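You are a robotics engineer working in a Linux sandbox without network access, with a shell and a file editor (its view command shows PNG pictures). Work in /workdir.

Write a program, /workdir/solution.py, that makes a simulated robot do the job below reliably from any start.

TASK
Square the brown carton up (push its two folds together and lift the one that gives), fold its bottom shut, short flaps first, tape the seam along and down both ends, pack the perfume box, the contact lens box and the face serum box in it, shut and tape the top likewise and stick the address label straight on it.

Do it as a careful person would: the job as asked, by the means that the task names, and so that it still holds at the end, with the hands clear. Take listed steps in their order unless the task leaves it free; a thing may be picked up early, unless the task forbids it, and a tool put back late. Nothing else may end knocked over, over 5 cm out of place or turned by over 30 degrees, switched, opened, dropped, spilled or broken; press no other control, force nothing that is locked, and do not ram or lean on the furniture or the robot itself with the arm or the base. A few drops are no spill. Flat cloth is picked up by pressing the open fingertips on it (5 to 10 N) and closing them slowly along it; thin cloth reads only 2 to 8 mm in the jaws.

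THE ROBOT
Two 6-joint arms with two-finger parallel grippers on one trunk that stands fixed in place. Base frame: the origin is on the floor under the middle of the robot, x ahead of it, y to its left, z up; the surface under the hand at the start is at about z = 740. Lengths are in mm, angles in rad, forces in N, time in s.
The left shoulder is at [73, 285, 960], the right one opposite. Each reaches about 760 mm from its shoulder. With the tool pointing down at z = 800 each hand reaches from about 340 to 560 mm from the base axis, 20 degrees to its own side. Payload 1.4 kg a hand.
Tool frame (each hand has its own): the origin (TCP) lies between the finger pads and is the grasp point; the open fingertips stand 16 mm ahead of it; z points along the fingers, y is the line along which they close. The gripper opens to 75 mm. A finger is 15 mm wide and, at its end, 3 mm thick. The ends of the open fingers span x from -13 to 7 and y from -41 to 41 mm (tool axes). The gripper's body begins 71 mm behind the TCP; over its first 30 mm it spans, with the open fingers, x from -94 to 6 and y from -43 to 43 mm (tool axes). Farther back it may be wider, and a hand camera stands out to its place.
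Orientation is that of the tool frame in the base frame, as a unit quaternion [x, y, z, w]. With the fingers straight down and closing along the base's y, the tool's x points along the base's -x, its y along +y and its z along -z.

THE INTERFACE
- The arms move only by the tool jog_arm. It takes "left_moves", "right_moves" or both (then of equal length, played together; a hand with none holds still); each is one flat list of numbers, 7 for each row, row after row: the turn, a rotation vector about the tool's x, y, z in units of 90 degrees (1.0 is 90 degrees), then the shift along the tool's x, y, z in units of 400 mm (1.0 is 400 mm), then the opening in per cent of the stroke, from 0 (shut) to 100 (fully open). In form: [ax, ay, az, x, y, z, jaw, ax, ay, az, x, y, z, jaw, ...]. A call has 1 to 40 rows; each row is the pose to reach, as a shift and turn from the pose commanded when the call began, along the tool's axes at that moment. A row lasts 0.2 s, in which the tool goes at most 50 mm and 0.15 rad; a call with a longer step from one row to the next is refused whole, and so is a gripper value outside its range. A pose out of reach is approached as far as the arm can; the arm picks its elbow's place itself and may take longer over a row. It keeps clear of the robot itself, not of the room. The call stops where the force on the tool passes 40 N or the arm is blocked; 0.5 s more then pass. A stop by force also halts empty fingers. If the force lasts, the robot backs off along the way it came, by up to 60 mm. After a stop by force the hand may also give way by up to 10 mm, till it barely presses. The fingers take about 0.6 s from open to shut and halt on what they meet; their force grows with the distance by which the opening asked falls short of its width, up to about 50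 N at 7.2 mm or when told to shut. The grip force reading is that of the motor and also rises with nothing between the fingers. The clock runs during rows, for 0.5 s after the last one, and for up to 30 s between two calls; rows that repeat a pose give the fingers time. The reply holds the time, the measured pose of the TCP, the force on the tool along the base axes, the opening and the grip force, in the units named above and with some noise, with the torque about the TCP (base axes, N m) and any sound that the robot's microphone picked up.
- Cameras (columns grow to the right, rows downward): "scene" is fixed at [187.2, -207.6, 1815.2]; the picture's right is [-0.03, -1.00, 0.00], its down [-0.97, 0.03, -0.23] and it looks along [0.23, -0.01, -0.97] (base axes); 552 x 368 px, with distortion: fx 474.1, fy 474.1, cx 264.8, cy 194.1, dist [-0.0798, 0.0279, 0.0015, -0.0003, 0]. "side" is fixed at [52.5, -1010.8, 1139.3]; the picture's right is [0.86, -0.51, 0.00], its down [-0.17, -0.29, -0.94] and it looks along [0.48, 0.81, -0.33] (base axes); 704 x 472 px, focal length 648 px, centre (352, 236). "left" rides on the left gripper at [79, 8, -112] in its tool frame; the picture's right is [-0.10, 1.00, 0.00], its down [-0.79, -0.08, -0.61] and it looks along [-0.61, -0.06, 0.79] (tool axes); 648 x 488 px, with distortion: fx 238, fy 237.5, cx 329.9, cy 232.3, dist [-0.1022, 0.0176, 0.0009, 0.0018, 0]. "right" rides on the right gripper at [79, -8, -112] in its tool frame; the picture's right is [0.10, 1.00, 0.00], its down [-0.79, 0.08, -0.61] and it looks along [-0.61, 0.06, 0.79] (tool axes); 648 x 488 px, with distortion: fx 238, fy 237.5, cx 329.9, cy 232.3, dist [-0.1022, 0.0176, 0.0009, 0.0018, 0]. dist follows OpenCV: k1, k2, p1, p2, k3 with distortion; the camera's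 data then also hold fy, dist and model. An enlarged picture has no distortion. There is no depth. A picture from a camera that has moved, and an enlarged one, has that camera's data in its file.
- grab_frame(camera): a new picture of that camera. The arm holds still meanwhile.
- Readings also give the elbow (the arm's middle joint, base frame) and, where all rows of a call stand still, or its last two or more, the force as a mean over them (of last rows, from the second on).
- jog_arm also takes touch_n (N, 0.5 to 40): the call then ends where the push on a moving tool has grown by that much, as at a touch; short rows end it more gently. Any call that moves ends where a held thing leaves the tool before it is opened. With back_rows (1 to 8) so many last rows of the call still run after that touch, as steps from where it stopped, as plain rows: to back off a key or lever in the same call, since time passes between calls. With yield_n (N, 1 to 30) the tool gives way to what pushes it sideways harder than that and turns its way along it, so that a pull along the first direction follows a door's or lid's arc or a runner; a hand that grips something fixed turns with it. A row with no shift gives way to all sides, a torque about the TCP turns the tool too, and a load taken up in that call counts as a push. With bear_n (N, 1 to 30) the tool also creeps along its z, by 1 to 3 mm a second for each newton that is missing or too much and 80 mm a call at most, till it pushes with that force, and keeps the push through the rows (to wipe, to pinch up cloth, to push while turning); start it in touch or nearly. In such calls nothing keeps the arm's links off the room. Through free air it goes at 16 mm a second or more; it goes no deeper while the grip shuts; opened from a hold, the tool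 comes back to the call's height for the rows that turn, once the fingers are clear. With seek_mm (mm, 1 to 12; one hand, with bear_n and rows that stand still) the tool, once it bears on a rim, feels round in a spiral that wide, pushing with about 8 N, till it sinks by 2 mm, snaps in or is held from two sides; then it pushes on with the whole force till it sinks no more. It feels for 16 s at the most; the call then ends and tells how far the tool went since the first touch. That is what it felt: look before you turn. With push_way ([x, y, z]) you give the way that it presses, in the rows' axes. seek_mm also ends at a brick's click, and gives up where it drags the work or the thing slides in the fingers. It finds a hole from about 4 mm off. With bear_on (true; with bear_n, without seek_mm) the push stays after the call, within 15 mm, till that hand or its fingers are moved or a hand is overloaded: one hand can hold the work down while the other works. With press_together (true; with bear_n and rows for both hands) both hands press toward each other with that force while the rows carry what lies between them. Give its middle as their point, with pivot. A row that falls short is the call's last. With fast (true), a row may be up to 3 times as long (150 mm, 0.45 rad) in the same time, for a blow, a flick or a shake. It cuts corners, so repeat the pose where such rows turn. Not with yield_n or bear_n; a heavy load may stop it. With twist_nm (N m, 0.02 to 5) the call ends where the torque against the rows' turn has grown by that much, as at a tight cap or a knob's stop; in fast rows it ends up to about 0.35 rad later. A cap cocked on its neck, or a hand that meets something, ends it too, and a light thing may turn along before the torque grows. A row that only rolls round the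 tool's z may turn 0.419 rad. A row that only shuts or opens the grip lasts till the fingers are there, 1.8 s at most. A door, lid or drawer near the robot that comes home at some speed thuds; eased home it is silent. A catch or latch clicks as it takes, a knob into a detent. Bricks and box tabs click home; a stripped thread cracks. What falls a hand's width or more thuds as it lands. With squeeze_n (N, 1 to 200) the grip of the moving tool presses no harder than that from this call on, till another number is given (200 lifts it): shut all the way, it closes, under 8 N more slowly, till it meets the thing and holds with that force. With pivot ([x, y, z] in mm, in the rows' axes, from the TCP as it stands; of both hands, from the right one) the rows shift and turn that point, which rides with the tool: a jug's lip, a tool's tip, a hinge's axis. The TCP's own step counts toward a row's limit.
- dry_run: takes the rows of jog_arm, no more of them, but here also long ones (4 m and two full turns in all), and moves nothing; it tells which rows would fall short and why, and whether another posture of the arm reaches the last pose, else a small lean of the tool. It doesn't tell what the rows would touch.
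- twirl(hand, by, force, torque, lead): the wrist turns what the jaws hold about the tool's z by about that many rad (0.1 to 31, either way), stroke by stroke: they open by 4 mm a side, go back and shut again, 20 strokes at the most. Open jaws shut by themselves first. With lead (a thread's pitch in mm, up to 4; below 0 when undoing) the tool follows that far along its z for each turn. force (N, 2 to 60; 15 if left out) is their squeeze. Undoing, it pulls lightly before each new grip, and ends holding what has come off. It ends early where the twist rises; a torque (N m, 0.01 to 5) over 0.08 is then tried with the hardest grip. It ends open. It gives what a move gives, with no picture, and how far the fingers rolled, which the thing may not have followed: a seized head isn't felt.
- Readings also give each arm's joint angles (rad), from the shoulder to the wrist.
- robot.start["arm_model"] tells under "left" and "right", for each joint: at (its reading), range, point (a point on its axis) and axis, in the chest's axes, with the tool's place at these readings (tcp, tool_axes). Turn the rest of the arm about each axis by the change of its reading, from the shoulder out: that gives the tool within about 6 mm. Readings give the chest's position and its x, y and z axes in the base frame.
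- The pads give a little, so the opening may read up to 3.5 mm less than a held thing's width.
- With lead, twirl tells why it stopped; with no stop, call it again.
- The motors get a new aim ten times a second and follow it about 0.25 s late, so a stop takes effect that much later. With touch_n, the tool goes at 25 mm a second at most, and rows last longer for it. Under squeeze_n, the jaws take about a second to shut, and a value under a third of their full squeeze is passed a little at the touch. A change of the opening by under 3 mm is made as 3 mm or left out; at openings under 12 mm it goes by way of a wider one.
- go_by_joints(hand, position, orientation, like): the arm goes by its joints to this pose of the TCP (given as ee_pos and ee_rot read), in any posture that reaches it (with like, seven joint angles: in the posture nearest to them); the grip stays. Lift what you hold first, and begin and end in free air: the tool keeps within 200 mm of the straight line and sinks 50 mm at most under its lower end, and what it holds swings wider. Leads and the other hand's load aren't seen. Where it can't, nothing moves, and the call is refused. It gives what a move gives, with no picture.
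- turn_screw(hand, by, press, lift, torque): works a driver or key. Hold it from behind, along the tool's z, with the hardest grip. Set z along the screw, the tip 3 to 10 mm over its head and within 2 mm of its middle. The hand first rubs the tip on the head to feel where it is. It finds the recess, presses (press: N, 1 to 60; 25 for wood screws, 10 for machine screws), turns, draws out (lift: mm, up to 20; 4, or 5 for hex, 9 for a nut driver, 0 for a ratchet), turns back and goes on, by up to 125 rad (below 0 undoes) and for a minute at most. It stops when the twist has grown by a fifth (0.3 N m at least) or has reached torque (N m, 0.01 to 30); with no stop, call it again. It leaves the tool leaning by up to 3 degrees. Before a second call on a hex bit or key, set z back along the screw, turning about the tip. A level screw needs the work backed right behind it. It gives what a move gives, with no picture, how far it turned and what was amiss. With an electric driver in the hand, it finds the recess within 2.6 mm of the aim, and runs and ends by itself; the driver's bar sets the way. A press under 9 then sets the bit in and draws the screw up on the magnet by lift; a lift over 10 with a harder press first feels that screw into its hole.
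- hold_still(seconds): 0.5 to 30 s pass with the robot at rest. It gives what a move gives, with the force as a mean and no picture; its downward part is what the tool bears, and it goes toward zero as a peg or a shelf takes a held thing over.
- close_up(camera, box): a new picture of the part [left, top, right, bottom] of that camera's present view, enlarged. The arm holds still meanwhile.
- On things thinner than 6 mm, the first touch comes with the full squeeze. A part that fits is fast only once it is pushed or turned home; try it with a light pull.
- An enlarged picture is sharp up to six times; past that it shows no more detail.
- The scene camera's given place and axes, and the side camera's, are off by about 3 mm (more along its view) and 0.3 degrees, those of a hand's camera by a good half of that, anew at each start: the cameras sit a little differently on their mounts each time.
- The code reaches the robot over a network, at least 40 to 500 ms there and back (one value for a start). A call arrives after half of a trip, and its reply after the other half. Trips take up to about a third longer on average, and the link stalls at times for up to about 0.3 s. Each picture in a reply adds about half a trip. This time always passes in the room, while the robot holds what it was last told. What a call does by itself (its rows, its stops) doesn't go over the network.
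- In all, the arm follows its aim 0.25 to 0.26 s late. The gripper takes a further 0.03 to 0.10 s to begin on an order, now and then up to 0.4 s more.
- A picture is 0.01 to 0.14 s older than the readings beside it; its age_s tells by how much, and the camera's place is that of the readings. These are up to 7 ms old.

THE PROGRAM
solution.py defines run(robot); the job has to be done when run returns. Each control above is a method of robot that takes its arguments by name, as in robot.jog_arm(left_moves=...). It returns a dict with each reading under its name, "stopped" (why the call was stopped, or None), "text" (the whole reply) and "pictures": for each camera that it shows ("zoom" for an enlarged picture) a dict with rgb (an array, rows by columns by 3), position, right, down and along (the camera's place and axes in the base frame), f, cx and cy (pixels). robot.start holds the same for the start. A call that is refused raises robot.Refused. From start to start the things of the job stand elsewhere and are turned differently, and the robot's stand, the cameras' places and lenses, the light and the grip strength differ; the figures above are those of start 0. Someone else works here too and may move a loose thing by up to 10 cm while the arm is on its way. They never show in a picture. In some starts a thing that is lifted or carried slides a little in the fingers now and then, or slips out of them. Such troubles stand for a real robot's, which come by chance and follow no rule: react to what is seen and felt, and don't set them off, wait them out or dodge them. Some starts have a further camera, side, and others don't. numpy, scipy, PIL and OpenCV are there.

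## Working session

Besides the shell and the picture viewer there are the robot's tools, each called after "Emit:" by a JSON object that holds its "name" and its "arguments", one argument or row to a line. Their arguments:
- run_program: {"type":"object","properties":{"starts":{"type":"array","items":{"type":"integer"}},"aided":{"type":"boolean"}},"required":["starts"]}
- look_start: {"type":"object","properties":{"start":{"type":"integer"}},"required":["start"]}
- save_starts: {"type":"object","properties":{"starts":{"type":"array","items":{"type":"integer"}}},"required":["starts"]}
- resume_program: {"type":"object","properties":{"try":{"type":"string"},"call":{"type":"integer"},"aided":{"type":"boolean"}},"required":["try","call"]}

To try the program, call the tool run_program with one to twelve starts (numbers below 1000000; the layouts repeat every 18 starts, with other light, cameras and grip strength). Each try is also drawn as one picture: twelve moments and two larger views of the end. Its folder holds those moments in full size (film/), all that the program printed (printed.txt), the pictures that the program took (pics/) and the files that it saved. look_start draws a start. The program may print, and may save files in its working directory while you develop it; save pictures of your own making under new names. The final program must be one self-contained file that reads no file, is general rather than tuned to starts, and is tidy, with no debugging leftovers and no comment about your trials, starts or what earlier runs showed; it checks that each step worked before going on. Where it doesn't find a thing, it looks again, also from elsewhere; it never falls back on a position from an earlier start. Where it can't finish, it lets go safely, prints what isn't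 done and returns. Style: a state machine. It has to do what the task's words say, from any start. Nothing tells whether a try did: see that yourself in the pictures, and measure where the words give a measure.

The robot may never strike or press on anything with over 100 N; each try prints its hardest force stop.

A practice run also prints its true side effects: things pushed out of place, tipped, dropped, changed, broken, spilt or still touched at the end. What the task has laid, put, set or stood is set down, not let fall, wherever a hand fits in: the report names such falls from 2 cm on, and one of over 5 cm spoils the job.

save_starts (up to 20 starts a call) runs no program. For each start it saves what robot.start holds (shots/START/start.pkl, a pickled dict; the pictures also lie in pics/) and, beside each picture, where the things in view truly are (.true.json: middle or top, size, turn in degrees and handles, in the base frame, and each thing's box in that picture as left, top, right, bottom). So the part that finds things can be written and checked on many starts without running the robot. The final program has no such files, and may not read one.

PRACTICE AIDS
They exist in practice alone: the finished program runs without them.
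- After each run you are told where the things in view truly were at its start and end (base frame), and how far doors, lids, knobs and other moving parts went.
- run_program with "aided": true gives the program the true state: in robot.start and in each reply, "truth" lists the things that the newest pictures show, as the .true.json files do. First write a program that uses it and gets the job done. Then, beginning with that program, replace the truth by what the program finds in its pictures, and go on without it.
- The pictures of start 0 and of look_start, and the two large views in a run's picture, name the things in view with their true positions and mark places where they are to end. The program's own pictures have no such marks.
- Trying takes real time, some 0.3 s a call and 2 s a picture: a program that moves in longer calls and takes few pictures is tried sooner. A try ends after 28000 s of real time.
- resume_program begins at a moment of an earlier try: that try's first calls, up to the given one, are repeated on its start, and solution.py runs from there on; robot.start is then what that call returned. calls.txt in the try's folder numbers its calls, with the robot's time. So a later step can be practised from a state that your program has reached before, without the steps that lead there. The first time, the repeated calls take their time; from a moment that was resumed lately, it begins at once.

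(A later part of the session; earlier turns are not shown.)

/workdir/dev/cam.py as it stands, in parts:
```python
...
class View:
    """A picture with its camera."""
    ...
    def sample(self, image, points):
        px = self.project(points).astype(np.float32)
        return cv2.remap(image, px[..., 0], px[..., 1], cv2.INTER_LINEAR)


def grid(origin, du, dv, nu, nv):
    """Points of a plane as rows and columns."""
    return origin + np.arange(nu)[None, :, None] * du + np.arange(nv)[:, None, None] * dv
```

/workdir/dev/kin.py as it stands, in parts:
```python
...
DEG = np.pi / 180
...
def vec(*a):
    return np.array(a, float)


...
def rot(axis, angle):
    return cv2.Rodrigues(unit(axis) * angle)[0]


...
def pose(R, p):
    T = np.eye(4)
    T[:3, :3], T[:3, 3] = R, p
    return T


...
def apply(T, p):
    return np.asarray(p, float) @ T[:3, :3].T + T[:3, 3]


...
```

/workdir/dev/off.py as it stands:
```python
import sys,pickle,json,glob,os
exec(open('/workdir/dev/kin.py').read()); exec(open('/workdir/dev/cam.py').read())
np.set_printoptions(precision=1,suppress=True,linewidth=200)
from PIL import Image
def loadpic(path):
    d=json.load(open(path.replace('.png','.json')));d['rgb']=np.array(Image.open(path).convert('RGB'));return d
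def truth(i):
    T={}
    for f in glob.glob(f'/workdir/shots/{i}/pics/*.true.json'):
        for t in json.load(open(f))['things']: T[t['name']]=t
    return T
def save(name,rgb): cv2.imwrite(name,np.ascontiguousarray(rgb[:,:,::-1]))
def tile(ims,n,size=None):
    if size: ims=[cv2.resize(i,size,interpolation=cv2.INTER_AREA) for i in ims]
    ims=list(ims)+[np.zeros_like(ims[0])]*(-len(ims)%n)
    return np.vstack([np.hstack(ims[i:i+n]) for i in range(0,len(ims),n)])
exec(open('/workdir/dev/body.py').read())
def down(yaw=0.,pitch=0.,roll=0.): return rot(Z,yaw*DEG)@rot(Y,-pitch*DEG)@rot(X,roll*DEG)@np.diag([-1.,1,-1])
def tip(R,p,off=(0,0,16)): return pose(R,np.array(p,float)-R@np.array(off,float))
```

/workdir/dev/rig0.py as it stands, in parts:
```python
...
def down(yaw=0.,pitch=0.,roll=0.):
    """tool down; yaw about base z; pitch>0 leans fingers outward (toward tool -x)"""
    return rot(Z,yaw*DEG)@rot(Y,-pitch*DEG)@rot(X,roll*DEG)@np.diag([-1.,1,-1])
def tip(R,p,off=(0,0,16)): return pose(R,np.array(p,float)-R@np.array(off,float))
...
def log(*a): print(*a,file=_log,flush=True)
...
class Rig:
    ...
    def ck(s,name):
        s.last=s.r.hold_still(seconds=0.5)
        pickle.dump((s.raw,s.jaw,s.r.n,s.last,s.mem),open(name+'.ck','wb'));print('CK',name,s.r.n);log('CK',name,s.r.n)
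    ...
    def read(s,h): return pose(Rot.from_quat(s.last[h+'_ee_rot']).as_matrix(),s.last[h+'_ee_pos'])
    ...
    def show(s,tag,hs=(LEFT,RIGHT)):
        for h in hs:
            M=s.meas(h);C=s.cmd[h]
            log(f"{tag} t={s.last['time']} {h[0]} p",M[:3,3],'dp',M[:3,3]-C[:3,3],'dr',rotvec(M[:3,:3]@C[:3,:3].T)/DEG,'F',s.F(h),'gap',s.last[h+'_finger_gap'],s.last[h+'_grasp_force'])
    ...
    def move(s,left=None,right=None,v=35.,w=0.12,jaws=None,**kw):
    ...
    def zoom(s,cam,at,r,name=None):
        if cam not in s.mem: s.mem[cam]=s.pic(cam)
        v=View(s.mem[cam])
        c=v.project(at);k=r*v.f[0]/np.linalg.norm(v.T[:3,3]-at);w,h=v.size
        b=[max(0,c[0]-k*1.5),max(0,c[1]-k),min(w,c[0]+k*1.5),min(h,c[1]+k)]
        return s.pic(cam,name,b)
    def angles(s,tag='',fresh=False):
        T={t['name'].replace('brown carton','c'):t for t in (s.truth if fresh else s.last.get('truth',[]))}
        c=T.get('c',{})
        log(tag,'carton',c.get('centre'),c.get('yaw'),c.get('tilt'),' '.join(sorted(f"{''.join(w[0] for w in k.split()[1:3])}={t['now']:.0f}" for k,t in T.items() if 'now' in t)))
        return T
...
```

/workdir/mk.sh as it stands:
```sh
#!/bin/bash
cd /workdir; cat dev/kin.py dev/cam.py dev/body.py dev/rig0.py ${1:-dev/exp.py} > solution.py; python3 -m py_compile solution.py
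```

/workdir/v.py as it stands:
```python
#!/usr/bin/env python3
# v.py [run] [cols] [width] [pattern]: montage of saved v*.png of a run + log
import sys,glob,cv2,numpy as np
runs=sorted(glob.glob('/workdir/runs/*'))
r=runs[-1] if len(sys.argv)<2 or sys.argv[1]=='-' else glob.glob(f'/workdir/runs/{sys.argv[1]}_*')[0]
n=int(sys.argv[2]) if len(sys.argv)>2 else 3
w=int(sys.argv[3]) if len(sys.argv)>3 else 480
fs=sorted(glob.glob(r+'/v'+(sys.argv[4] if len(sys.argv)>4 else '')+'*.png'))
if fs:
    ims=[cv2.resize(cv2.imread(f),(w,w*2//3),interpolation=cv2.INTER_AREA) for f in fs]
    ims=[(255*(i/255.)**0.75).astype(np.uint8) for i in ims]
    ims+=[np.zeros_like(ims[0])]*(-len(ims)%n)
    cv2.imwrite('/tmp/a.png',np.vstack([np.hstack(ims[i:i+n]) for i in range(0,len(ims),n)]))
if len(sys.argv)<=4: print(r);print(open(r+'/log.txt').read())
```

Emit:
{"name": "resume_program", "arguments": {
  "try": "005_start7",
  "call": 10,
  "aided": true
}}

```text
start 7: the program ran to its end; ended at 28 s after 16 calls; force stops 1, the hardest at 41 N; side effects: none; picture: runs/006_start7/film.png
truly, at the start (base frame, mm): brown carton middle [400.0, -65.0, 742.0], turned -90.0 degrees; perfume box middle [387.0, 112.0, 758.0], turned 179.0 degrees; brown carton inside top [355.0, -65.0, 818.0], turned -90.0 degrees; contact lens box middle [488.0, 273.0, 753.0], turned 177.0 degrees; face serum box middle [404.0, 296.0, 757.0], turned -89.0 degrees; address label middle [498.0, 150.0, 815.0], turned -90.0 degrees; brown carton left bottom flap middle [315.0, -35.0, 748.0], turned to 0.0 degrees (shut 90.0, open 0.0); label feeder middle [531.0, 150.0, 777.0], turned -90.0 degrees; brown carton front bottom flap middle [311.0, -65.0, 742.0], turned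 to 0.0 degrees (shut 90.0, open 0.0); brown carton left wall middle [400.0, -35.0, 748.0], turned to 2.0 degrees (shut 90.0, open 0.0); brown carton back bottom flap middle [311.0, -215.0, 751.0], turned to 0.0 degrees (shut 90.0, open 0.0); brown carton right bottom flap middle [315.0, -245.0, 744.0], turned to -0.0 degrees (shut 90.0, open 0.0); brown carton back wall middle [400.0, -215.0, 751.0], turned to 178.0 degrees (shut 90.0, open 0.0); brown carton left top flap middle [485.0, -35.0, 748.0], turned to 0.0 degrees (shut 90.0, open 0.0); brown carton front top flap middle [489.0, -65.0, 742.0], turned to 0.0 degrees (shut 90.0, open 0.0); brown carton right wall middle [400.0, -245.0, 744.0], turned to 2.0 degrees (shut 90.0, open 0.0)
truly, at the end (base frame, mm): brown carton middle [400.0, -65.0, 742.0], turned -90.0 degrees; perfume box middle [293.0, 248.0, 758.0], turned -179.0 degrees; brown carton inside top [355.0, -65.0, 818.0], turned -90.0 degrees; contact lens box middle [488.0, 273.0, 753.0], turned 177.0 degrees; face serum box middle [404.0, 296.0, 757.0], turned -89.0 degrees; address label middle [498.0, 150.0, 815.0], turned -90.0 degrees; brown carton right wall middle [400.0, -245.0, 744.0], turned to 2.0 degrees (shut 90.0, open 0.0); brown carton left wall middle [400.0, -35.0, 748.0], turned to 2.0 degrees (shut 90.0, open 0.0); brown carton left bottom flap middle [315.0, -35.0, 748.0], turned to 0.0 degrees (shut 90.0, open 0.0); brown carton right bottom flap middle [315.0, -245.0, 744.0], turned to -0.0 degrees (shut 90.0, open 0.0); brown carton back wall middle [400.0, -215.0, 751.0], turned to 178.0 degrees (shut 90.0, open 0.0); brown carton right top flap middle [485.0, -245.0, 744.0], turned to -0.0 degrees (shut 90.0, open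 0.0); brown carton front bottom flap middle [311.0, -65.0, 742.0], turned to 0.0 degrees (shut 90.0, open 0.0); brown carton back bottom flap middle [311.0, -215.0, 751.0], turned to 0.0 degrees (shut 90.0, open 0.0); brown carton left top flap middle [485.0, -35.0, 748.0], turned to 0.0 degrees (shut 90.0, open 0.0); red tape gun middle [424.0, -476.0, 769.0], turned 10.0 degrees
truly, parts that move: brown carton left bottom flap turns from 90 (shut) to 0 (open) degrees: 0 at the start, 0 to 0 on the way, 0 at the end; brown carton front bottom flap turns from 90 (shut) to 0 (open) degrees: 0 at the start, 0 to 0 on the way, 0 at the end; brown carton left wall turns from 90 (shut) to 0 (open) degrees: 2 at the start, 2 to 2 on the way, 2 at the end; brown carton back bottom flap turns from 90 (shut) to 0 (open) degrees: 0 at the start, 0 to 0 on the way, 0 at the end; brown carton right bottom flap turns from 90 (shut) to 0 (open) degrees: -0 at the start, -0 to -0 on the way, -0 at the end; brown carton back wall turns from 90 (shut) to 0 (open) degrees: 178 at the start, 178 to 178 on the way, 178 at the end; brown carton left top flap turns from 90 (shut) to 0 (open) degrees: 0 at the start, 0 to 0 on the way, 0 at the end; brown carton front top flap turns from 90 (shut) to 0 (open) degrees: 0 at the start, 0 to 0 on the way, 0 at the end
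CK b 16
```

```bash
cd /workdir && ./v.py
```

```text
/workdir/runs/006_start7
z748 t=18.6 l p [379.5  59.5 762.5] dp [-0.4  0.1  0.4] dr [ 0.1  0.1 -0.4] F [-0.6  0.7  3.9] gap 0.0 46.1
z748 t=18.6 r p [ 382.8 -343.9  761.1] dp [-0.3 -0.9  1.1] dr [-0.3 -0.2  0.1] F [-0.7 -0.2  1.9] gap 0.0 46.3
z744 t=19.5 l p [378.8  59.6 758.4] dp [-1.1  0.1  0.3] dr [ 0.2  0.2 -0.3] F [0.1 0.6 3.6] gap 0.0 46.2
z744 t=19.5 r p [ 382.8 -343.5  756.7] dp [-0.3 -0.5  0.7] dr [-0.2 -0.1  0.2] F [-4.3  1.2  4.1] gap 0.0 45.8
z741 t=20.4 l p [379.1  60.  756.2] dp [-0.7  0.6  1.1] dr [ 0.2  0.2 -0.3] F [-1.2  1.7  5.4] gap 0.0 46.3
z741 t=20.4 r p [ 382.5 -343.2  756. ] dp [-0.6 -0.2  3. ] dr [ 0.4 -0.1  0.1] F [-2.7 -1.5 11.4] gap 0.0 46.5
z738 t=21.2 l p [378.7  59.4 755.3] dp [-1.2 -0.1  3.2] dr [ 0.1  0.4 -0.3] F [-3.7  3.9 12.9] gap 0.0 45.8
z738 t=21.2 r p [ 382.5 -342.9  755.4] dp [-0.6  0.1  5.4] dr [ 0.9  0.1 -0.3] F [-6.6 -4.5 17.4] gap 0.0 46.4
CK b 16
k1 t=23.6 l p [378.6  58.8 755.8] dp [-1.2  3.4  1.7] dr [ 0.6  0.4 -0.4] F [-2.8  6.5 11.6] gap 0.0 45.7
k1 t=23.6 r p [ 382.5 -341.3  755.7] dp [-0.6 -4.3  3.7] dr [ 0.1  0.2 -0.7] F [ -6.4 -12.4  17.6] gap 0.0 45.9
 carton [400.0, -65.0, 742.0] -90.0 0 bb=0 bw=178 fb=0 lb=0 lt=0 lw=2 rb=-0 rt=-0 rw=2
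k2 t=24.7 l p [378.3  58.1 755.6] dp [-1.5  6.6  1.4] dr [ 1.3  0.3 -0.5] F [-3.6  8.8 14.4] gap 0.0 45.6
k2 t=24.7 r p [ 382.5 -340.1  755.6] dp [-0.6 -9.1  3.6] dr [-1.3  0.2 -1. ] F [ -7.8 -14.6  21.8] gap 0.0 45.6
k2 carton [400.0, -65.0, 742.0] -90.0 0 bb=0 bw=178 fb=0 lb=0 lt=0 lw=2 rb=-0 rt=-0 rw=2
 carton [400.0, -65.0, 742.0] -90.0 0 bb=0 bw=178 fb=0 lb=0 lt=0 lw=2 rb=-0 rt=-0 rw=2
k3 t=26.2 l p [378.2  57.1 755.2] dp [-1.6  9.7  1.1] dr [ 2.5  0.3 -0.3] F [-4.3 11.6 17.6] gap 0.0 46.5
k3 t=26.2 r p [ 382.6 -338.4  755. ] dp [ -0.5 -13.4   3. ] dr [-2.3  0.2 -1.4] F [-11.7 -20.   29.6] gap 0.0 46.2
k3 carton [400.0, -65.0, 742.0] -90.0 0 bb=0 bw=178 fb=0 lb=0 lt=0 lw=2 rb=-0 rt=-0 rw=2
 carton [400.0, -65.0, 742.0] -90.0 0 bb=0 bw=178 fb=0 lb=0 lt=0 lw=2 rb=-0 rt=-0 rw=2
   TEXT stops so far: 1, the hardest at 41 N
   TEXT stopped in row 2 (right hand): the force on the tool passed its limit at 41 N (the readings are from after the stop); the commanded pose is now the measured one
stop t=27.7 l p [378.4  58.1 756.4] dp [0. 0. 0.] dr [0. 0. 0.] F [-1.6  1.5  5.9] gap 0.0 46.2
stop t=27.7 r p [ 382.3 -335.7  757.2] dp [0. 0. 0.] dr [0. 0. 0.] F [-1.  -1.8  4.6] gap 0.0 0.0
```

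View /tmp/a.png

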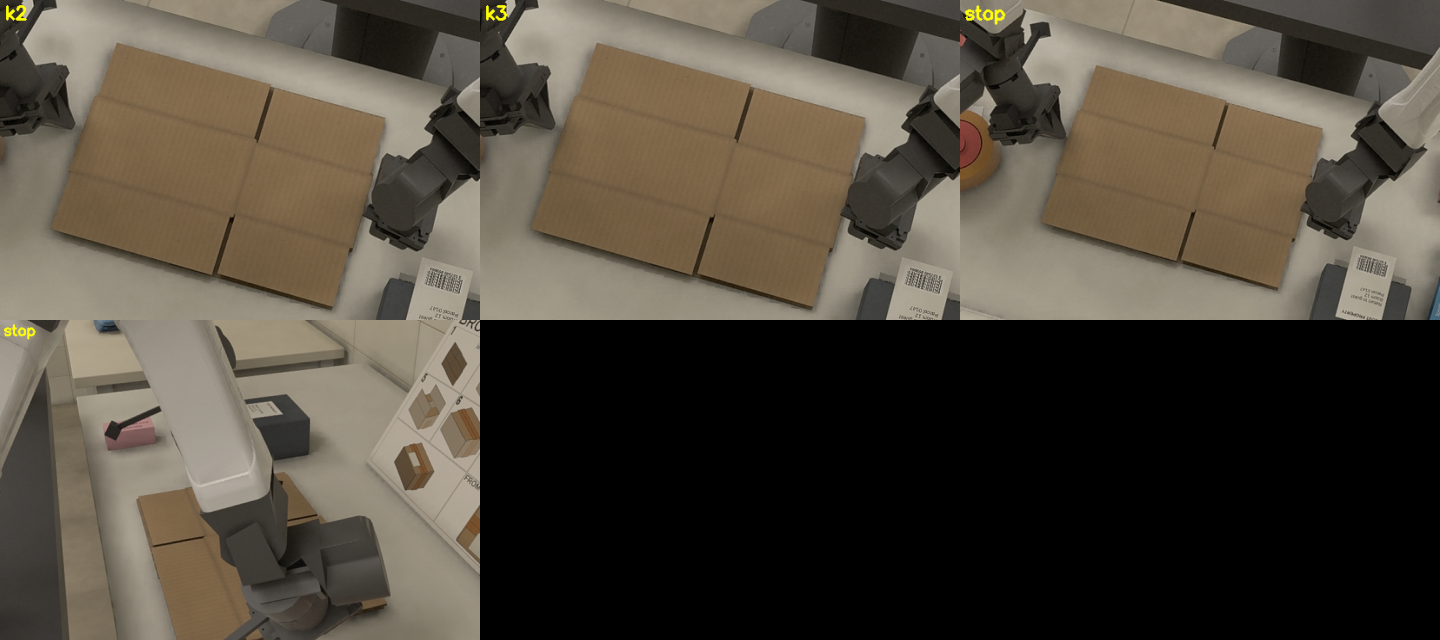

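```bash
cd /workdir && cat > dev/exp.py <<'EOF'
def run(robot):
    g=Rig(robot,('006','b'))
    def look(n,cam='scene'):
        g.zoom(cam,vec(400,-110,800),190,n);g.angles(n,True)
    L=down(0,20,-20);R=down(0,30,30)
    g.move(left=tip(L,(385,54,744)),right=tip(R,(390,-335,747)),v=15);g.show('z')
    for k in range(1,6):
        g.move(left=tip(L,(385,54-4*k,744)),right=tip(R,(390,-335+6*k,747)),v=5);g.show(f'k{k}')
        if g.angles().get('c left wall',{'now':0})['now']>8: break
    look('a')
    g.ck('c')
    for a in (8,15,25,35,50,65,80,90):
        r=138
        g.move(right=tip(R,(390,-165-r*np.cos(a*DEG),742+r*np.sin(a*DEG))),v=10);g.show(f'a{a}');look(f'a{a}','side' if a in(25,65,90) else 'scene')
    g.ck('d')
EOF
./mk.sh
```

```text
(no output)
```

Emit:
{"name": "resume_program", "arguments": {
  "try": "006_start7",
  "call": 16,
  "aided": true
}}

```text
start 7: the program ran to its end; ended at 44 s after 27 calls; force stops 0; side effects: lp carton left is still touched; lp carton right is still touched; picture: runs/007_start7/film.png
truly, at the start (base frame, mm): brown carton middle [400.0, -65.0, 742.0], turned -90.0 degrees; perfume box middle [387.0, 112.0, 758.0], turned 179.0 degrees; brown carton inside top [355.0, -65.0, 818.0], turned -90.0 degrees; contact lens box middle [488.0, 273.0, 753.0], turned 177.0 degrees; face serum box middle [404.0, 296.0, 757.0], turned -89.0 degrees; address label middle [498.0, 150.0, 815.0], turned -90.0 degrees; brown carton left bottom flap middle [315.0, -35.0, 748.0], turned to 0.0 degrees (shut 90.0, open 0.0); label feeder middle [531.0, 150.0, 777.0], turned -90.0 degrees; brown carton front bottom flap middle [311.0, -65.0, 742.0], turned to 0.0 degrees (shut 90.0, open 0.0);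 brown carton left wall middle [400.0, -35.0, 748.0], turned to 2.0 degrees (shut 90.0, open 0.0); brown carton back bottom flap middle [311.0, -215.0, 751.0], turned to 0.0 degrees (shut 90.0, open 0.0); brown carton right bottom flap middle [315.0, -245.0, 744.0], turned to -0.0 degrees (shut 90.0, open 0.0); brown carton back wall middle [400.0, -215.0, 751.0], turned to 178.0 degrees (shut 90.0, open 0.0); brown carton left top flap middle [485.0, -35.0, 748.0], turned to 0.0 degrees (shut 90.0, open 0.0); brown carton front top flap middle [489.0, -65.0, 742.0], turned to 0.0 degrees (shut 90.0, open 0.0); brown carton right wall middle [400.0, -245.0, 744.0], turned to 2.0 degrees (shut 90.0, open 0.0)
truly, at the end (base frame, mm): brown carton middle [414.0, -25.0, 785.0], turned -80.0 degrees; perfume box middle [293.0, 248.0, 758.0], turned -179.0 degrees; brown carton inside top [364.0, -2.0, 855.0], turned -80.0 degrees; contact lens box middle [488.0, 273.0, 753.0], turned 177.0 degrees; face serum box middle [404.0, 296.0, 757.0], turned -89.0 degrees; address label middle [498.0, 150.0, 815.0], turned -90.0 degrees; brown carton left wall middle [409.0, 5.0, 778.0], turned to 2.0 degrees (shut 90.0, open 0.0); brown carton right wall middle [442.0, -186.0, 862.0], turned to 2.0 degrees (shut 90.0, open 0.0); brown carton left bottom flap middle [325.0, -10.0, 778.0], turned to 0.0 degrees (shut 90.0, open 0.0); brown carton right bottom flap middle [359.0, -200.0, 862.0], turned to -0.0 degrees (shut 90.0, open 0.0); brown carton back wall middle [437.0, -156.0, 855.0], turned to 178.0 degrees (shut 90.0, open 0.0); brown carton left top flap middle [492.0, 19.0, 778.0], turned to 0.3 degrees (shut 90.0, open 0.0); brown carton front bottom flap middle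 [326.0, -41.0, 785.0], turned to 0.0 degrees (shut 90.0, open 0.0); brown carton right top flap middle [526.0, -171.0, 862.0], turned to -0.0 degrees (shut 90.0, open 0.0); brown carton back bottom flap middle [349.0, -171.0, 855.0], turned to 0.0 degrees (shut 90.0, open 0.0); brown carton front top flap middle [501.0, -10.0, 785.0], turned to -0.1 degrees (shut 90.0, open 0.0)
truly, parts that move: brown carton left bottom flap turns from 90 (shut) to 0 (open) degrees: 0 at the start, 0 to 0 on the way, 0 at the end; brown carton front bottom flap turns from 90 (shut) to 0 (open) degrees: 0 at the start, 0 to 0 on the way, 0 at the end; brown carton left wall turns from 90 (shut) to 0 (open) degrees: 2 at the start, 2 to 2 on the way, 2 at the end; brown carton back bottom flap turns from 90 (shut) to 0 (open) degrees: 0 at the start, 0 to 0 on the way, 0 at the end; brown carton right bottom flap turns from 90 (shut) to 0 (open) degrees: -0 at the start, -0 to -0 on the way, -0 at the end; brown carton back wall turns from 90 (shut) to 0 (open) degrees: 178 at the start, 178 to 178 on the way, 178 at the end; brown carton left top flap turns from 90 (shut) to 0 (open) degrees: 0 at the start, 0 to 0.3 on the way, 0.3 at the end; brown carton front top flap turns from 90 (shut) to 0 (open) degrees: 0 at the start, -0.1 to 0 on the way, -0.1 at the end
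CK c 25
CK d 43
```

```bash
cd /workdir && ./v.py; head -20 runs/007*/calls.txt
```

```text
/workdir/runs/007_start7
z t=23.4 l p [378.9  59.3 757. ] dp [-1.  -0.2 -1.1] dr [ 0.1  0.3 -0.4] F [ 0.7 -0.9 -0.8] gap 0.0 46.1
z t=23.4 r p [ 382.8 -341.7  758.8] dp [-0.3  1.3 -0.2] dr [ 0.8 -0.1 -0.2] F [ 2.9 -1.9 -2. ] gap 0.0 45.6
k1 t=24.4 l p [379.8  55.5 758.6] dp [-0.   0.   0.5] dr [-0.1  0.1 -0.4] F [-1.8  2.   0.2] gap 0.0 45.9
k1 t=24.4 r p [ 381.7 -335.9  758.3] dp [-1.4  1.1 -0.7] dr [ 0.4 -0.1  0.2] F [ 2.2 -2.3 -1.8] gap 0.0 46.1
 carton [400.0, -65.0, 742.0] -90.0 0 bb=0 bw=178 fb=0 lb=0 lt=0 lw=2 rb=-0 rt=-0 rw=2
k2 t=25.5 l p [380.6  50.8 759.3] dp [ 0.8 -0.7  1.2] dr [-0.2 -0.2 -0.5] F [-2.3  1.5  2. ] gap 0.0 45.9
k2 t=25.5 r p [ 382.2 -329.9  758.6] dp [-0.9  1.1 -0.4] dr [ 0.4 -0.1  0.2] F [ 2.8 -2.7 -2.7] gap 0.0 46.0
 carton [400.0, -65.0, 742.0] -90.0 0 bb=0 bw=178 fb=0 lb=0 lt=0 lw=2 rb=-0 rt=-0 rw=2
k3 t=26.5 l p [380.7  47.9 759.2] dp [0.9 0.4 1. ] dr [ 0.2 -0.2 -0.5] F [-3.4  3.8  1.4] gap 0.0 45.7
k3 t=26.5 r p [ 383.6 -326.1  757.9] dp [ 0.6 -1.1 -1.1] dr [-0.3 -0.4  0.2] F [ 2.8 -4.  -1.8] gap 0.0 45.4
 carton [400.0, -63.0, 742.0] -90.0 0 bb=0 bt=0 bw=178 fb=0 lb=0 lt=0 lw=2 rb=-0 rt=-0 rw=2
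k4 t=27.6 l p [380.   48.2 757.4] dp [ 0.2  4.8 -0.8] dr [ 1.2 -0.3 -0.3] F [-2.6  4.9  2.2] gap 0.0 45.8
k4 t=27.6 r p [ 385.9 -324.3  757.5] dp [ 2.8 -5.3 -1.5] dr [-1.5 -1.   0. ] F [ 3.2 -4.7 -2.1] gap 0.0 45.6
 carton [398.0, -62.0, 742.0] -89.0 0 bb=0 bt=0 bw=178 fb=0 lb=0 lt=0 lw=2 rb=-0 rt=-0 rw=2
k5 t=28.7 l p [379.8  47.9 756.8] dp [-0.   8.4 -1.3] dr [ 2.1 -0.2  0. ] F [-4.1  7.8  5.1] gap 0.0 45.4
k5 t=28.7 r p [ 386.9 -323.   757.2] dp [  3.8 -10.   -1.8] dr [-2.7 -1.1 -0.4] F [ 0.9 -7.5  1.9] gap 0.0 46.2
 carton [397.0, -61.0, 742.0] -88.0 0 bb=0 bt=0 bw=178 fb=0 lb=0 lt=0 lw=2 rb=-0 rt=-0 rw=2
a carton [397.0, -61.0, 742.0] -88.0 0 bb=0 bt=0 bw=178 fb=0 lb=0 lt=0 lw=2 rb=-0 rt=-0 rw=2
CK c 25
a8 t=31.4 l p [379.7  48.  756.9] dp [-0.1  8.5 -1.2] dr [ 2.1 -0.2 -0.1] F [-2.5  6.1  4.8] gap 0.0 45.9
a8 t=31.4 r p [ 388.2 -322.5  769.1] dp [  5.1 -12.9  -4.1] dr [-3.6 -1.4 -0.3] F [ 0.7 -5.6 -3.7] gap 0.0 45.7
a8 carton [398.0, -61.0, 745.0] -88.0 2 bb=0 bt=0 bw=178 fb=0 lb=0 lt=0 lw=2 rb=-0 rt=-0 rw=2
a15 t=32.8 l p [379.7  48.  756.9] dp [-0.1  8.5 -1.2] dr [ 2.1 -0.2 -0.1] F [-2.6  6.9  4.9] gap 0.0 46.4
a15 t=32.8 r p [ 389.6 -321.2  785. ] dp [  6.5 -14.9  -4.7] dr [-4.3 -1.6 -0.4] F [-1.6 -5.1 -2.6] gap 0.0 46.2
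a15 carton [398.0, -61.0, 750.0] -88.0 4 bb=0 bt=0 bw=178 fb=0 lb=0 lt=0 lw=2 rb=-0 rt=-0 rw=2
a25 t=34.3 l p [379.7  48.  756.9] dp [-0.1  8.5 -1.2] dr [ 2.2 -0.2  0. ] F [-1.7  6.9  5.1] gap 0.0 46.1
a25 t=34.3 r p [ 391.8 -318.   807. ] dp [  8.7 -19.9  -5.3] dr [-5.7 -2.2 -0.7] F [ 1.8 -7.9 -1.8] gap 0.0 46.3
a25 carton [399.0, -60.0, 756.0] -88.0 8 bb=0 bw=178 fb=0 ft=0 lb=0 lt=0 lw=2 rb=-0 rt=-0 rw=2
a35 t=36.0 l p [379.8  48.1 756.8] dp [-0.   8.6 -1.3] dr [ 2.2 -0.2  0.2] F [-1.6  6.5  5.5] gap 0.0 45.8
a35 t=36.0 r p [ 396.8 -312.6  827.5] dp [ 13.7 -26.6  -5.7] dr [-7.8 -3.2 -1.3] F [  2.7 -12.6  -1.3] gap 0.0 45.9
a35 carton [400.0, -59.0, 762.0] -87.0 11 bb=0 bw=178 fb=0 ft=0 lb=0 lt=0 lw=2 rb=-0 rt=-0 rw=2
a50 t=37.8 l p [380.1  50.3 756.6] dp [ 0.3 10.8 -1.5] dr [2.7 0.  0.7] F [-2.4  7.9  8.9] gap 0.0 45.8
a50 t=37.8 r p [ 407.3 -299.5  855.6] dp [ 24.3 -37.8  -4.2] dr [-11.2  -5.9  -2.5] F [  3.7 -15.7   1.9] gap 0.0 45.5
a50 carton [404.0, -54.0, 771.0] -85.0 16 bb=0 bw=178 fb=0 ft=0 lb=0 lt=0 lw=2 rb=-0 rt=-0 rw=2
a65 t=39.5 l p [380.8  58.5 756.1] dp [ 0.9 19.  -2. ] dr [ 5.  -0.2  1.6] F [-4.2 12.5 15.7] gap 0.0 45.9
a65 t=39.5 r p [ 415.6 -277.1  878.7] dp [ 32.6 -45.8  -0.4] dr [-13.3  -8.   -4. ] F [  2.9 -20.1   3.8] gap 0.0 45.8
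a65 carton [408.0, -42.0, 779.0] -83.0 21 bb=0 bw=178 fb=0 ft=0 lb=0 lt=0 lw=2 rb=-0 rt=-0 rw=2
a80 t=41.3 l p [381.5  69.1 755.2] dp [ 1.6 29.6 -2.9] dr [ 7.9 -0.5  2.1] F [-4.3 15.6 23.3] gap 0.0 45.5
a80 t=41.3 r p [ 427.2 -255.6  893.8] dp [ 44.1 -58.6   3.9] dr [-16.9 -11.1  -6.3] F [  3.5 -26.8   9. ] gap 0.0 45.3
a80 carton [412.0, -27.0, 784.0] -81.0 24 bb=0 bw=178 fb=0 ft=0 lb=0 lt=0 lw=2 rb=-0 rt=-0 rw=2
a90 t=42.8 l p [381.3  70.2 755.2] dp [ 1.5 30.7 -2.9] dr [ 8.2 -0.6  2.2] F [-4.9 17.2 23.9] gap 0.0 45.5
a90 t=42.8 r p [ 433.6 -249.2  896.9] dp [ 50.5 -76.2   4.9] dr [-21.8 -12.9  -8.6] F [  1.2 -34.   13.5] gap 0.0 45.7
a90 carton [414.0, -25.0, 785.0] -80.0 24 bb=0 bw=178 fb=0 ft=0 lb=0 lt=0 lw=2 rb=-0 rt=-0 rw=2
CK d 43

1 1.4 s go_by_joints
2 2.5 s go_by_joints
3 3.9 s jog_arm
4 7.2 s jog_arm
5 8.3 s jog_arm
6 9.9 s jog_arm
7 11.4 s jog_arm
8 12.5 s jog_arm
9 13.9 s jog_arm
10 15.1 s hold_still
11 17.2 s jog_arm
12 18.6 s jog_arm
13 19.5 s jog_arm
14 20.4 s jog_arm
15 21.2 s jog_arm
16 22.4 s hold_still
17 23.4 s jog_arm
18 24.4 s jog_arm
19 25.5 s jog_arm
20 26.5 s jog_arm
```

View /tmp/a.png

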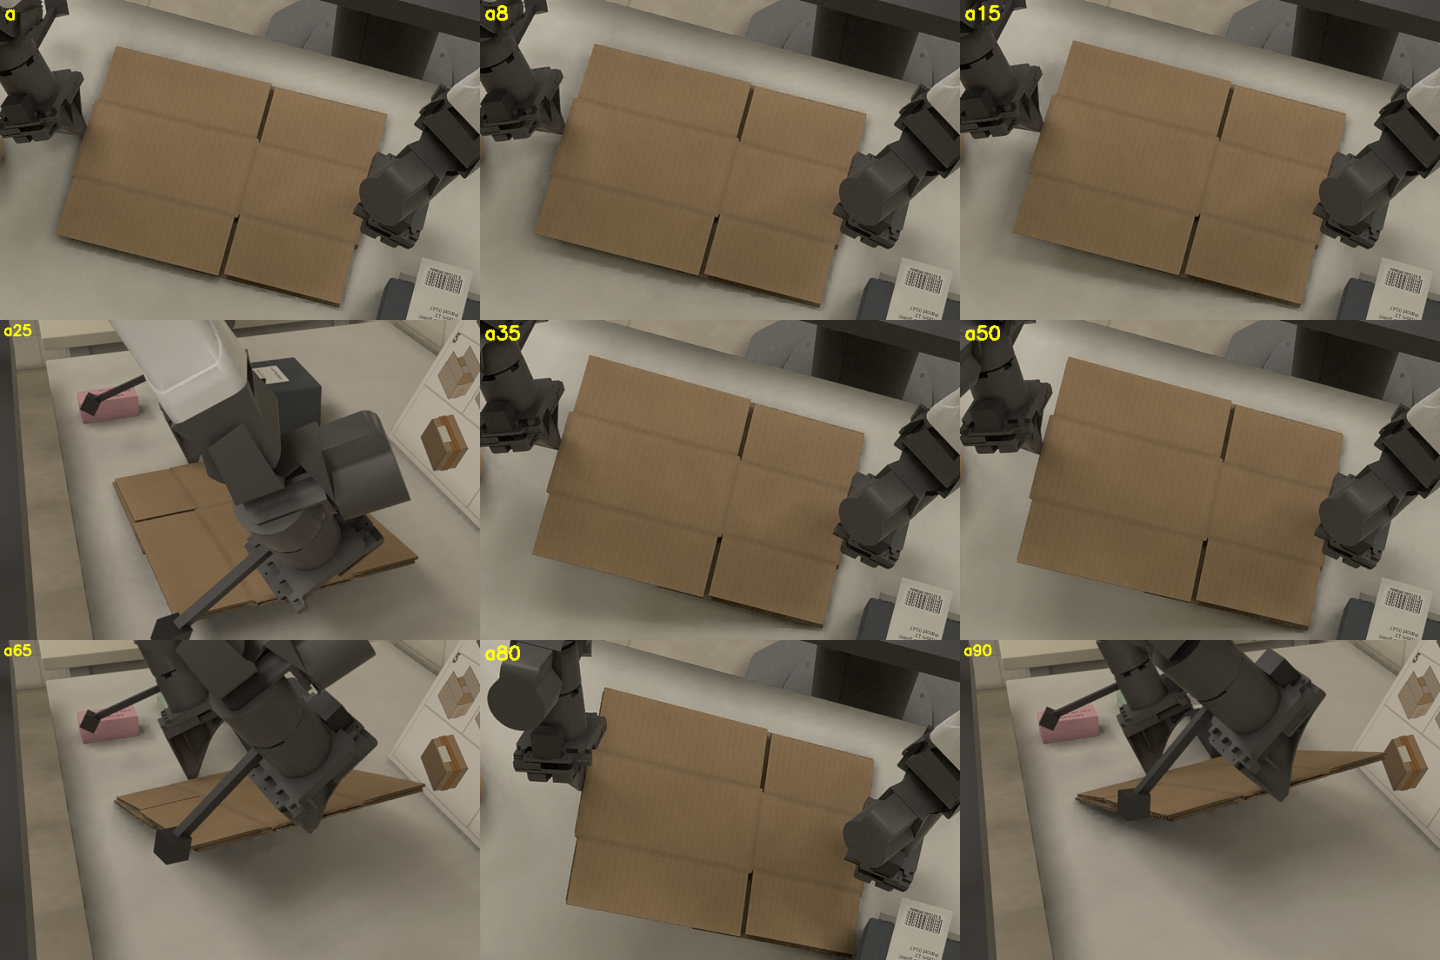

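```bash
cd /workdir && cat > dev/exp.py <<'EOF'
def run(robot):
    g=Rig(robot,('006','b'))
    def look(n,cam='scene'):
        g.zoom(cam,vec(400,-110,800),190,n);g.angles(n,True)
    L=down(0,20,-40);R=down(0,20,5)
    g.move(left=tip(L,(400,54,752)),right=tip(R,(400,-335,752)),v=15)
    g.move(left=tip(L,(400,50,745)),right=tip(R,(400,-330,745)),v=15);g.show('z')
    for k in range(1,9):
        g.move(left=tip(rot(X,-k*1.5*DEG)@L,(400,46-6*k,745+min(k,4))),right=tip(rot(X,k*1.5*DEG)@R,(400,-327+6*k,745+min(k,4))),v=5);g.show(f'k{k}')
        if g.angles().get('c left wall',{'now':0})['now']>8: break
    look('a');look('a','side')
    g.ck('c')
EOF
./mk.sh
```

```text
(no output)
```

Emit:
{"name": "resume_program", "arguments": {
  "try": "006_start7",
  "call": 16,
  "aided": true
}}

```text
start 7: the program ran to its end; ended at 26 s after 6 calls; force stops 1, the hardest at 44 N; side effects: lp label is still touched; picture: runs/008_start7/film.png
truly, at the start (base frame, mm): brown carton middle [400.0, -65.0, 742.0], turned -90.0 degrees; perfume box middle [387.0, 112.0, 758.0], turned 179.0 degrees; brown carton inside top [355.0, -65.0, 818.0], turned -90.0 degrees; contact lens box middle [488.0, 273.0, 753.0], turned 177.0 degrees; face serum box middle [404.0, 296.0, 757.0], turned -89.0 degrees; address label middle [498.0, 150.0, 815.0], turned -90.0 degrees; brown carton left bottom flap middle [315.0, -35.0, 748.0], turned to 0.0 degrees (shut 90.0, open 0.0); label feeder middle [531.0, 150.0, 777.0], turned -90.0 degrees; brown carton front bottom flap middle [311.0, -65.0, 742.0], turned to 0.0 degrees (shut 90.0, open 0.0); brown carton left wall middle [400.0, -35.0, 748.0], turned to 2.0 degrees (shut 90.0, open 0.0);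 brown carton back bottom flap middle [311.0, -215.0, 751.0], turned to 0.0 degrees (shut 90.0, open 0.0); brown carton right bottom flap middle [315.0, -245.0, 744.0], turned to -0.0 degrees (shut 90.0, open 0.0); brown carton back wall middle [400.0, -215.0, 751.0], turned to 178.0 degrees (shut 90.0, open 0.0); brown carton left top flap middle [485.0, -35.0, 748.0], turned to 0.0 degrees (shut 90.0, open 0.0); brown carton front top flap middle [489.0, -65.0, 742.0], turned to 0.0 degrees (shut 90.0, open 0.0); brown carton right wall middle [400.0, -245.0, 744.0], turned to 2.0 degrees (shut 90.0, open 0.0)
truly, at the end (base frame, mm): brown carton middle [400.0, -65.0, 742.0], turned -90.0 degrees; perfume box middle [293.0, 248.0, 758.0], turned -179.0 degrees; brown carton inside top [355.0, -65.0, 818.0], turned -90.0 degrees; contact lens box middle [488.0, 273.0, 753.0], turned 177.0 degrees; face serum box middle [404.0, 296.0, 757.0], turned -89.0 degrees; address label middle [498.0, 150.0, 815.0], turned -90.0 degrees; brown carton right wall middle [400.0, -245.0, 744.0], turned to 2.0 degrees (shut 90.0, open 0.0); brown carton left wall middle [400.0, -35.0, 748.0], turned to 2.0 degrees (shut 90.0, open 0.0); brown carton back wall middle [400.0, -215.0, 751.0], turned to 178.0 degrees (shut 90.0, open 0.0); brown carton right bottom flap middle [315.0, -245.0, 744.0], turned to -0.0 degrees (shut 90.0, open 0.0); brown carton left bottom flap middle [315.0, -35.0, 748.0], turned to 0.0 degrees (shut 90.0, open 0.0); brown carton right top flap middle [485.0, -245.0, 744.0], turned to -0.0 degrees (shut 90.0, open 0.0); brown carton left top flap middle [485.0, -35.0, 748.0], turned to 0.0 degrees (shut 90.0, open 0.0); brown carton back bottom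 flap middle [311.0, -215.0, 751.0], turned to 0.0 degrees (shut 90.0, open 0.0); red tape gun middle [424.0, -476.0, 769.0], turned 10.0 degrees; brown carton back top flap middle [489.0, -215.0, 751.0], turned to 0.0 degrees (shut 90.0, open 0.0)
truly, parts that move: brown carton left bottom flap turns from 90 (shut) to 0 (open) degrees: 0 at the start, 0 to 0 on the way, 0 at the end; brown carton front bottom flap turns from 90 (shut) to 0 (open) degrees: 0 at the start, 0 to 0 on the way, 0 at the end; brown carton left wall turns from 90 (shut) to 0 (open) degrees: 2 at the start, 2 to 2 on the way, 2 at the end; brown carton back bottom flap turns from 90 (shut) to 0 (open) degrees: 0 at the start, 0 to 0 on the way, 0 at the end; brown carton right bottom flap turns from 90 (shut) to 0 (open) degrees: -0 at the start, -0 to -0 on the way, -0 at the end; brown carton back wall turns from 90 (shut) to 0 (open) degrees: 178 at the start, 178 to 178 on the way, 178 at the end; brown carton left top flap turns from 90 (shut) to 0 (open) degrees: 0 at the start, 0 to 0 on the way, 0 at the end; brown carton front top flap turns from 90 (shut) to 0 (open) degrees: 0 at the start, 0 to 0 on the way, 0 at the end
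```

```bash
cd /workdir && ./v.py
```

```text
/workdir/runs/008_start7
   TEXT stops so far: 1, the hardest at 44 N
   TEXT stopped in row 1 (left hand): the force on the tool passed its limit at 44 N (the readings are from after the stop); the commanded pose is now the measured one
stop t=25.2 l p [393.5  59.8 764.7] dp [0. 0. 0.] dr [0. 0. 0.] F [-1.5  0.2  2.1] gap 0.3 1.5
stop t=25.2 r p [ 393.5 -331.8  761. ] dp [0. 0. 0.] dr [0. 0. 0.] F [-0.1  0.7 -3.2] gap 0.0 46.3
```

View /tmp/a.png

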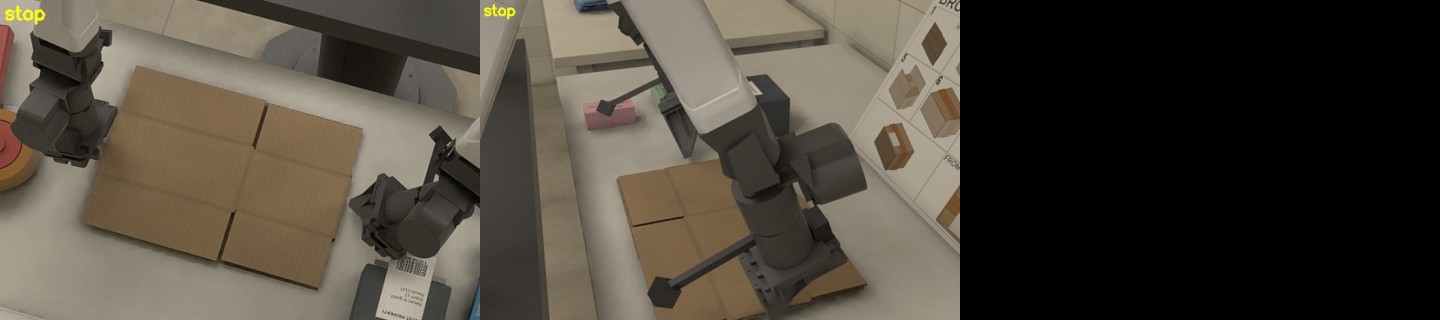

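```bash
cd /workdir
cat > /tmp/t.py <<'EOF'
exec(open('/workdir/dev/off.py').read())
np.set_printoptions(precision=2)
for i in range(0,18,2):
    s=pickle.load(open(f'/workdir/shots/{i}/start.pkl','rb'));T=truth(i)
    v=View(s['pictures']['scene'])
    ins=T['brown carton inside'];a=ins['yaw']*DEG;C=pose(rot(Z,a),(*ins['top'][:2],740));C[:3,3]+=45*C[:3,1]
    def col(P):
        c=v.sample(v.rgb,P).reshape(-1,3).astype(float);return c
    tb=col(grid(vec(320,-600,740),X*10,Y*10,30,100));tb=tb[(tb.min(1)>60)];w=np.median(tb,0)
    def ch(c):
        c=np.median(c,0)/w;return f'{c[1]:.2f} rg{np.log(c[0]/c[1]):5.2f} gb{np.log(c[1]/c[2]):5.2f}'
    o=[ch(col(apply(C,grid(vec(-100,-120,12),X*10,Y*10,35,24))))]
    for n in ('perfume box','contact lens box','face serum box'):
        t=T[n];B=pose(rot(Z,t['yaw']*DEG),(*t['centre'][:2],t['foot_top_z'][1]))
        o.append(ch(col(apply(B,grid(vec(-40,-14,0),X*4,Y*4,20,8)))))
    t=T['address label'];B=pose(rot(Z,t['yaw']*DEG),t['centre']);o.append(ch(col(apply(B,grid(vec(-25,-45,0),X*4,Y*4,12,22)))))
    print(i,w,' | '.join(o))
s=pickle.load(open(f'/workdir/shots/7/start.pkl','rb'));v=View(s['pictures']['scene']);w=v.rgb[180,150].astype(float)
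for n,p in (('handle',(105,32)),('hub',(125,190)),):
    pass
im=np.array(Image.open('/workdir/runs/003_start2/g5.png'))[...,:3].astype(float);w=im[50,100]
for n,p in dict(handle=(90,255),hub=(215,235),rolltop=(235,208),rollside=(220,330),plate=(155,300),roller=(335,170),carton=(250,480)).items():
    c=im[p[0]-2:p[0]+3,p[1]-2:p[1]+3].mean((0,1))/w;print(n,f'{c[1]:.2f} rg{np.log(c[0]/c[1]):5.2f} gb{np.log(c[1]/c[2]):5.2f}')
EOF
python3 /tmp/t.py
```

```text
0 [140. 141. 126.] 0.58 rg 0.21 gb 0.27 | 0.28 rg 0.01 gb-0.07 | 0.69 rg-0.52 gb-0.37 | 0.78 rg-0.25 gb 0.12 | 1.08 rg 0.00 gb-0.03
2 [138. 136. 117.] 0.54 rg 0.22 gb 0.31 | 0.81 rg 0.29 gb-0.13 | 0.66 rg-0.50 gb-0.34 | 0.87 rg-0.22 gb 0.09 | 1.15 rg-0.00 gb-0.03
4 [143. 136. 119.] 0.59 rg 0.20 gb 0.30 | 0.82 rg 0.30 gb-0.13 | 0.74 rg-0.49 gb-0.36 | 0.31 rg 0.02 gb-0.01 | 1.11 rg-0.00 gb-0.02
6 [147. 141. 127.] 0.61 rg 0.21 gb 0.29 | 0.60 rg 0.27 gb-0.12 | 0.49 rg-0.30 gb-0.22 | 1.07 rg-0.00 gb-0.04 | 0.28 rg 0.03 gb-0.03
8 [150. 148. 130.] 0.62 rg 0.20 gb 0.26 | 0.77 rg 0.31 gb-0.13 | 0.66 rg-0.55 gb-0.37 | 0.21 rg-0.01 gb 0.01 | 1.01 rg-0.00 gb-0.01
10 [126. 129. 121.] 0.60 rg 0.21 gb 0.29 | 0.69 rg 0.33 gb-0.13 | 0.70 rg-0.56 gb-0.37 | 0.77 rg-0.25 gb 0.16 | 1.14 rg 0.00 gb-0.01
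12 [128. 127. 118.] 0.53 rg 0.21 gb 0.30 | 0.31 rg 0.00 gb 0.01 | 0.80 rg-0.20 gb-0.21 | 0.67 rg-0.24 gb 0.16 | 1.15 rg 0.00 gb-0.02
14 [124. 116. 102.] 0.50 rg 0.22 gb 0.35 | 0.71 rg 0.33 gb-0.09 | 0.68 rg-0.59 gb-0.34 | 0.77 rg-0.27 gb 0.18 | 0.84 rg 0.00 gb 0.02
16 [144.  145.  132.5] 0.65 rg 0.20 gb 0.29 | 0.78 rg 0.30 gb-0.12 | 0.80 rg-0.48 gb-0.34 | 0.82 rg-0.27 gb 0.16 | 1.27 rg-0.01 gb-0.02
handle 0.35 rg 0.79 gb 0.02
hub 0.27 rg 0.96 gb 0.08
rolltop 0.44 rg 0.43 gb 0.85
rollside 0.34 rg 0.30 gb 0.37
plate 0.61 rg 0.06 gb-0.02
roller 0.19 rg-0.01 gb 0.01
carton 0.50 rg 0.22 gb 0.34
```

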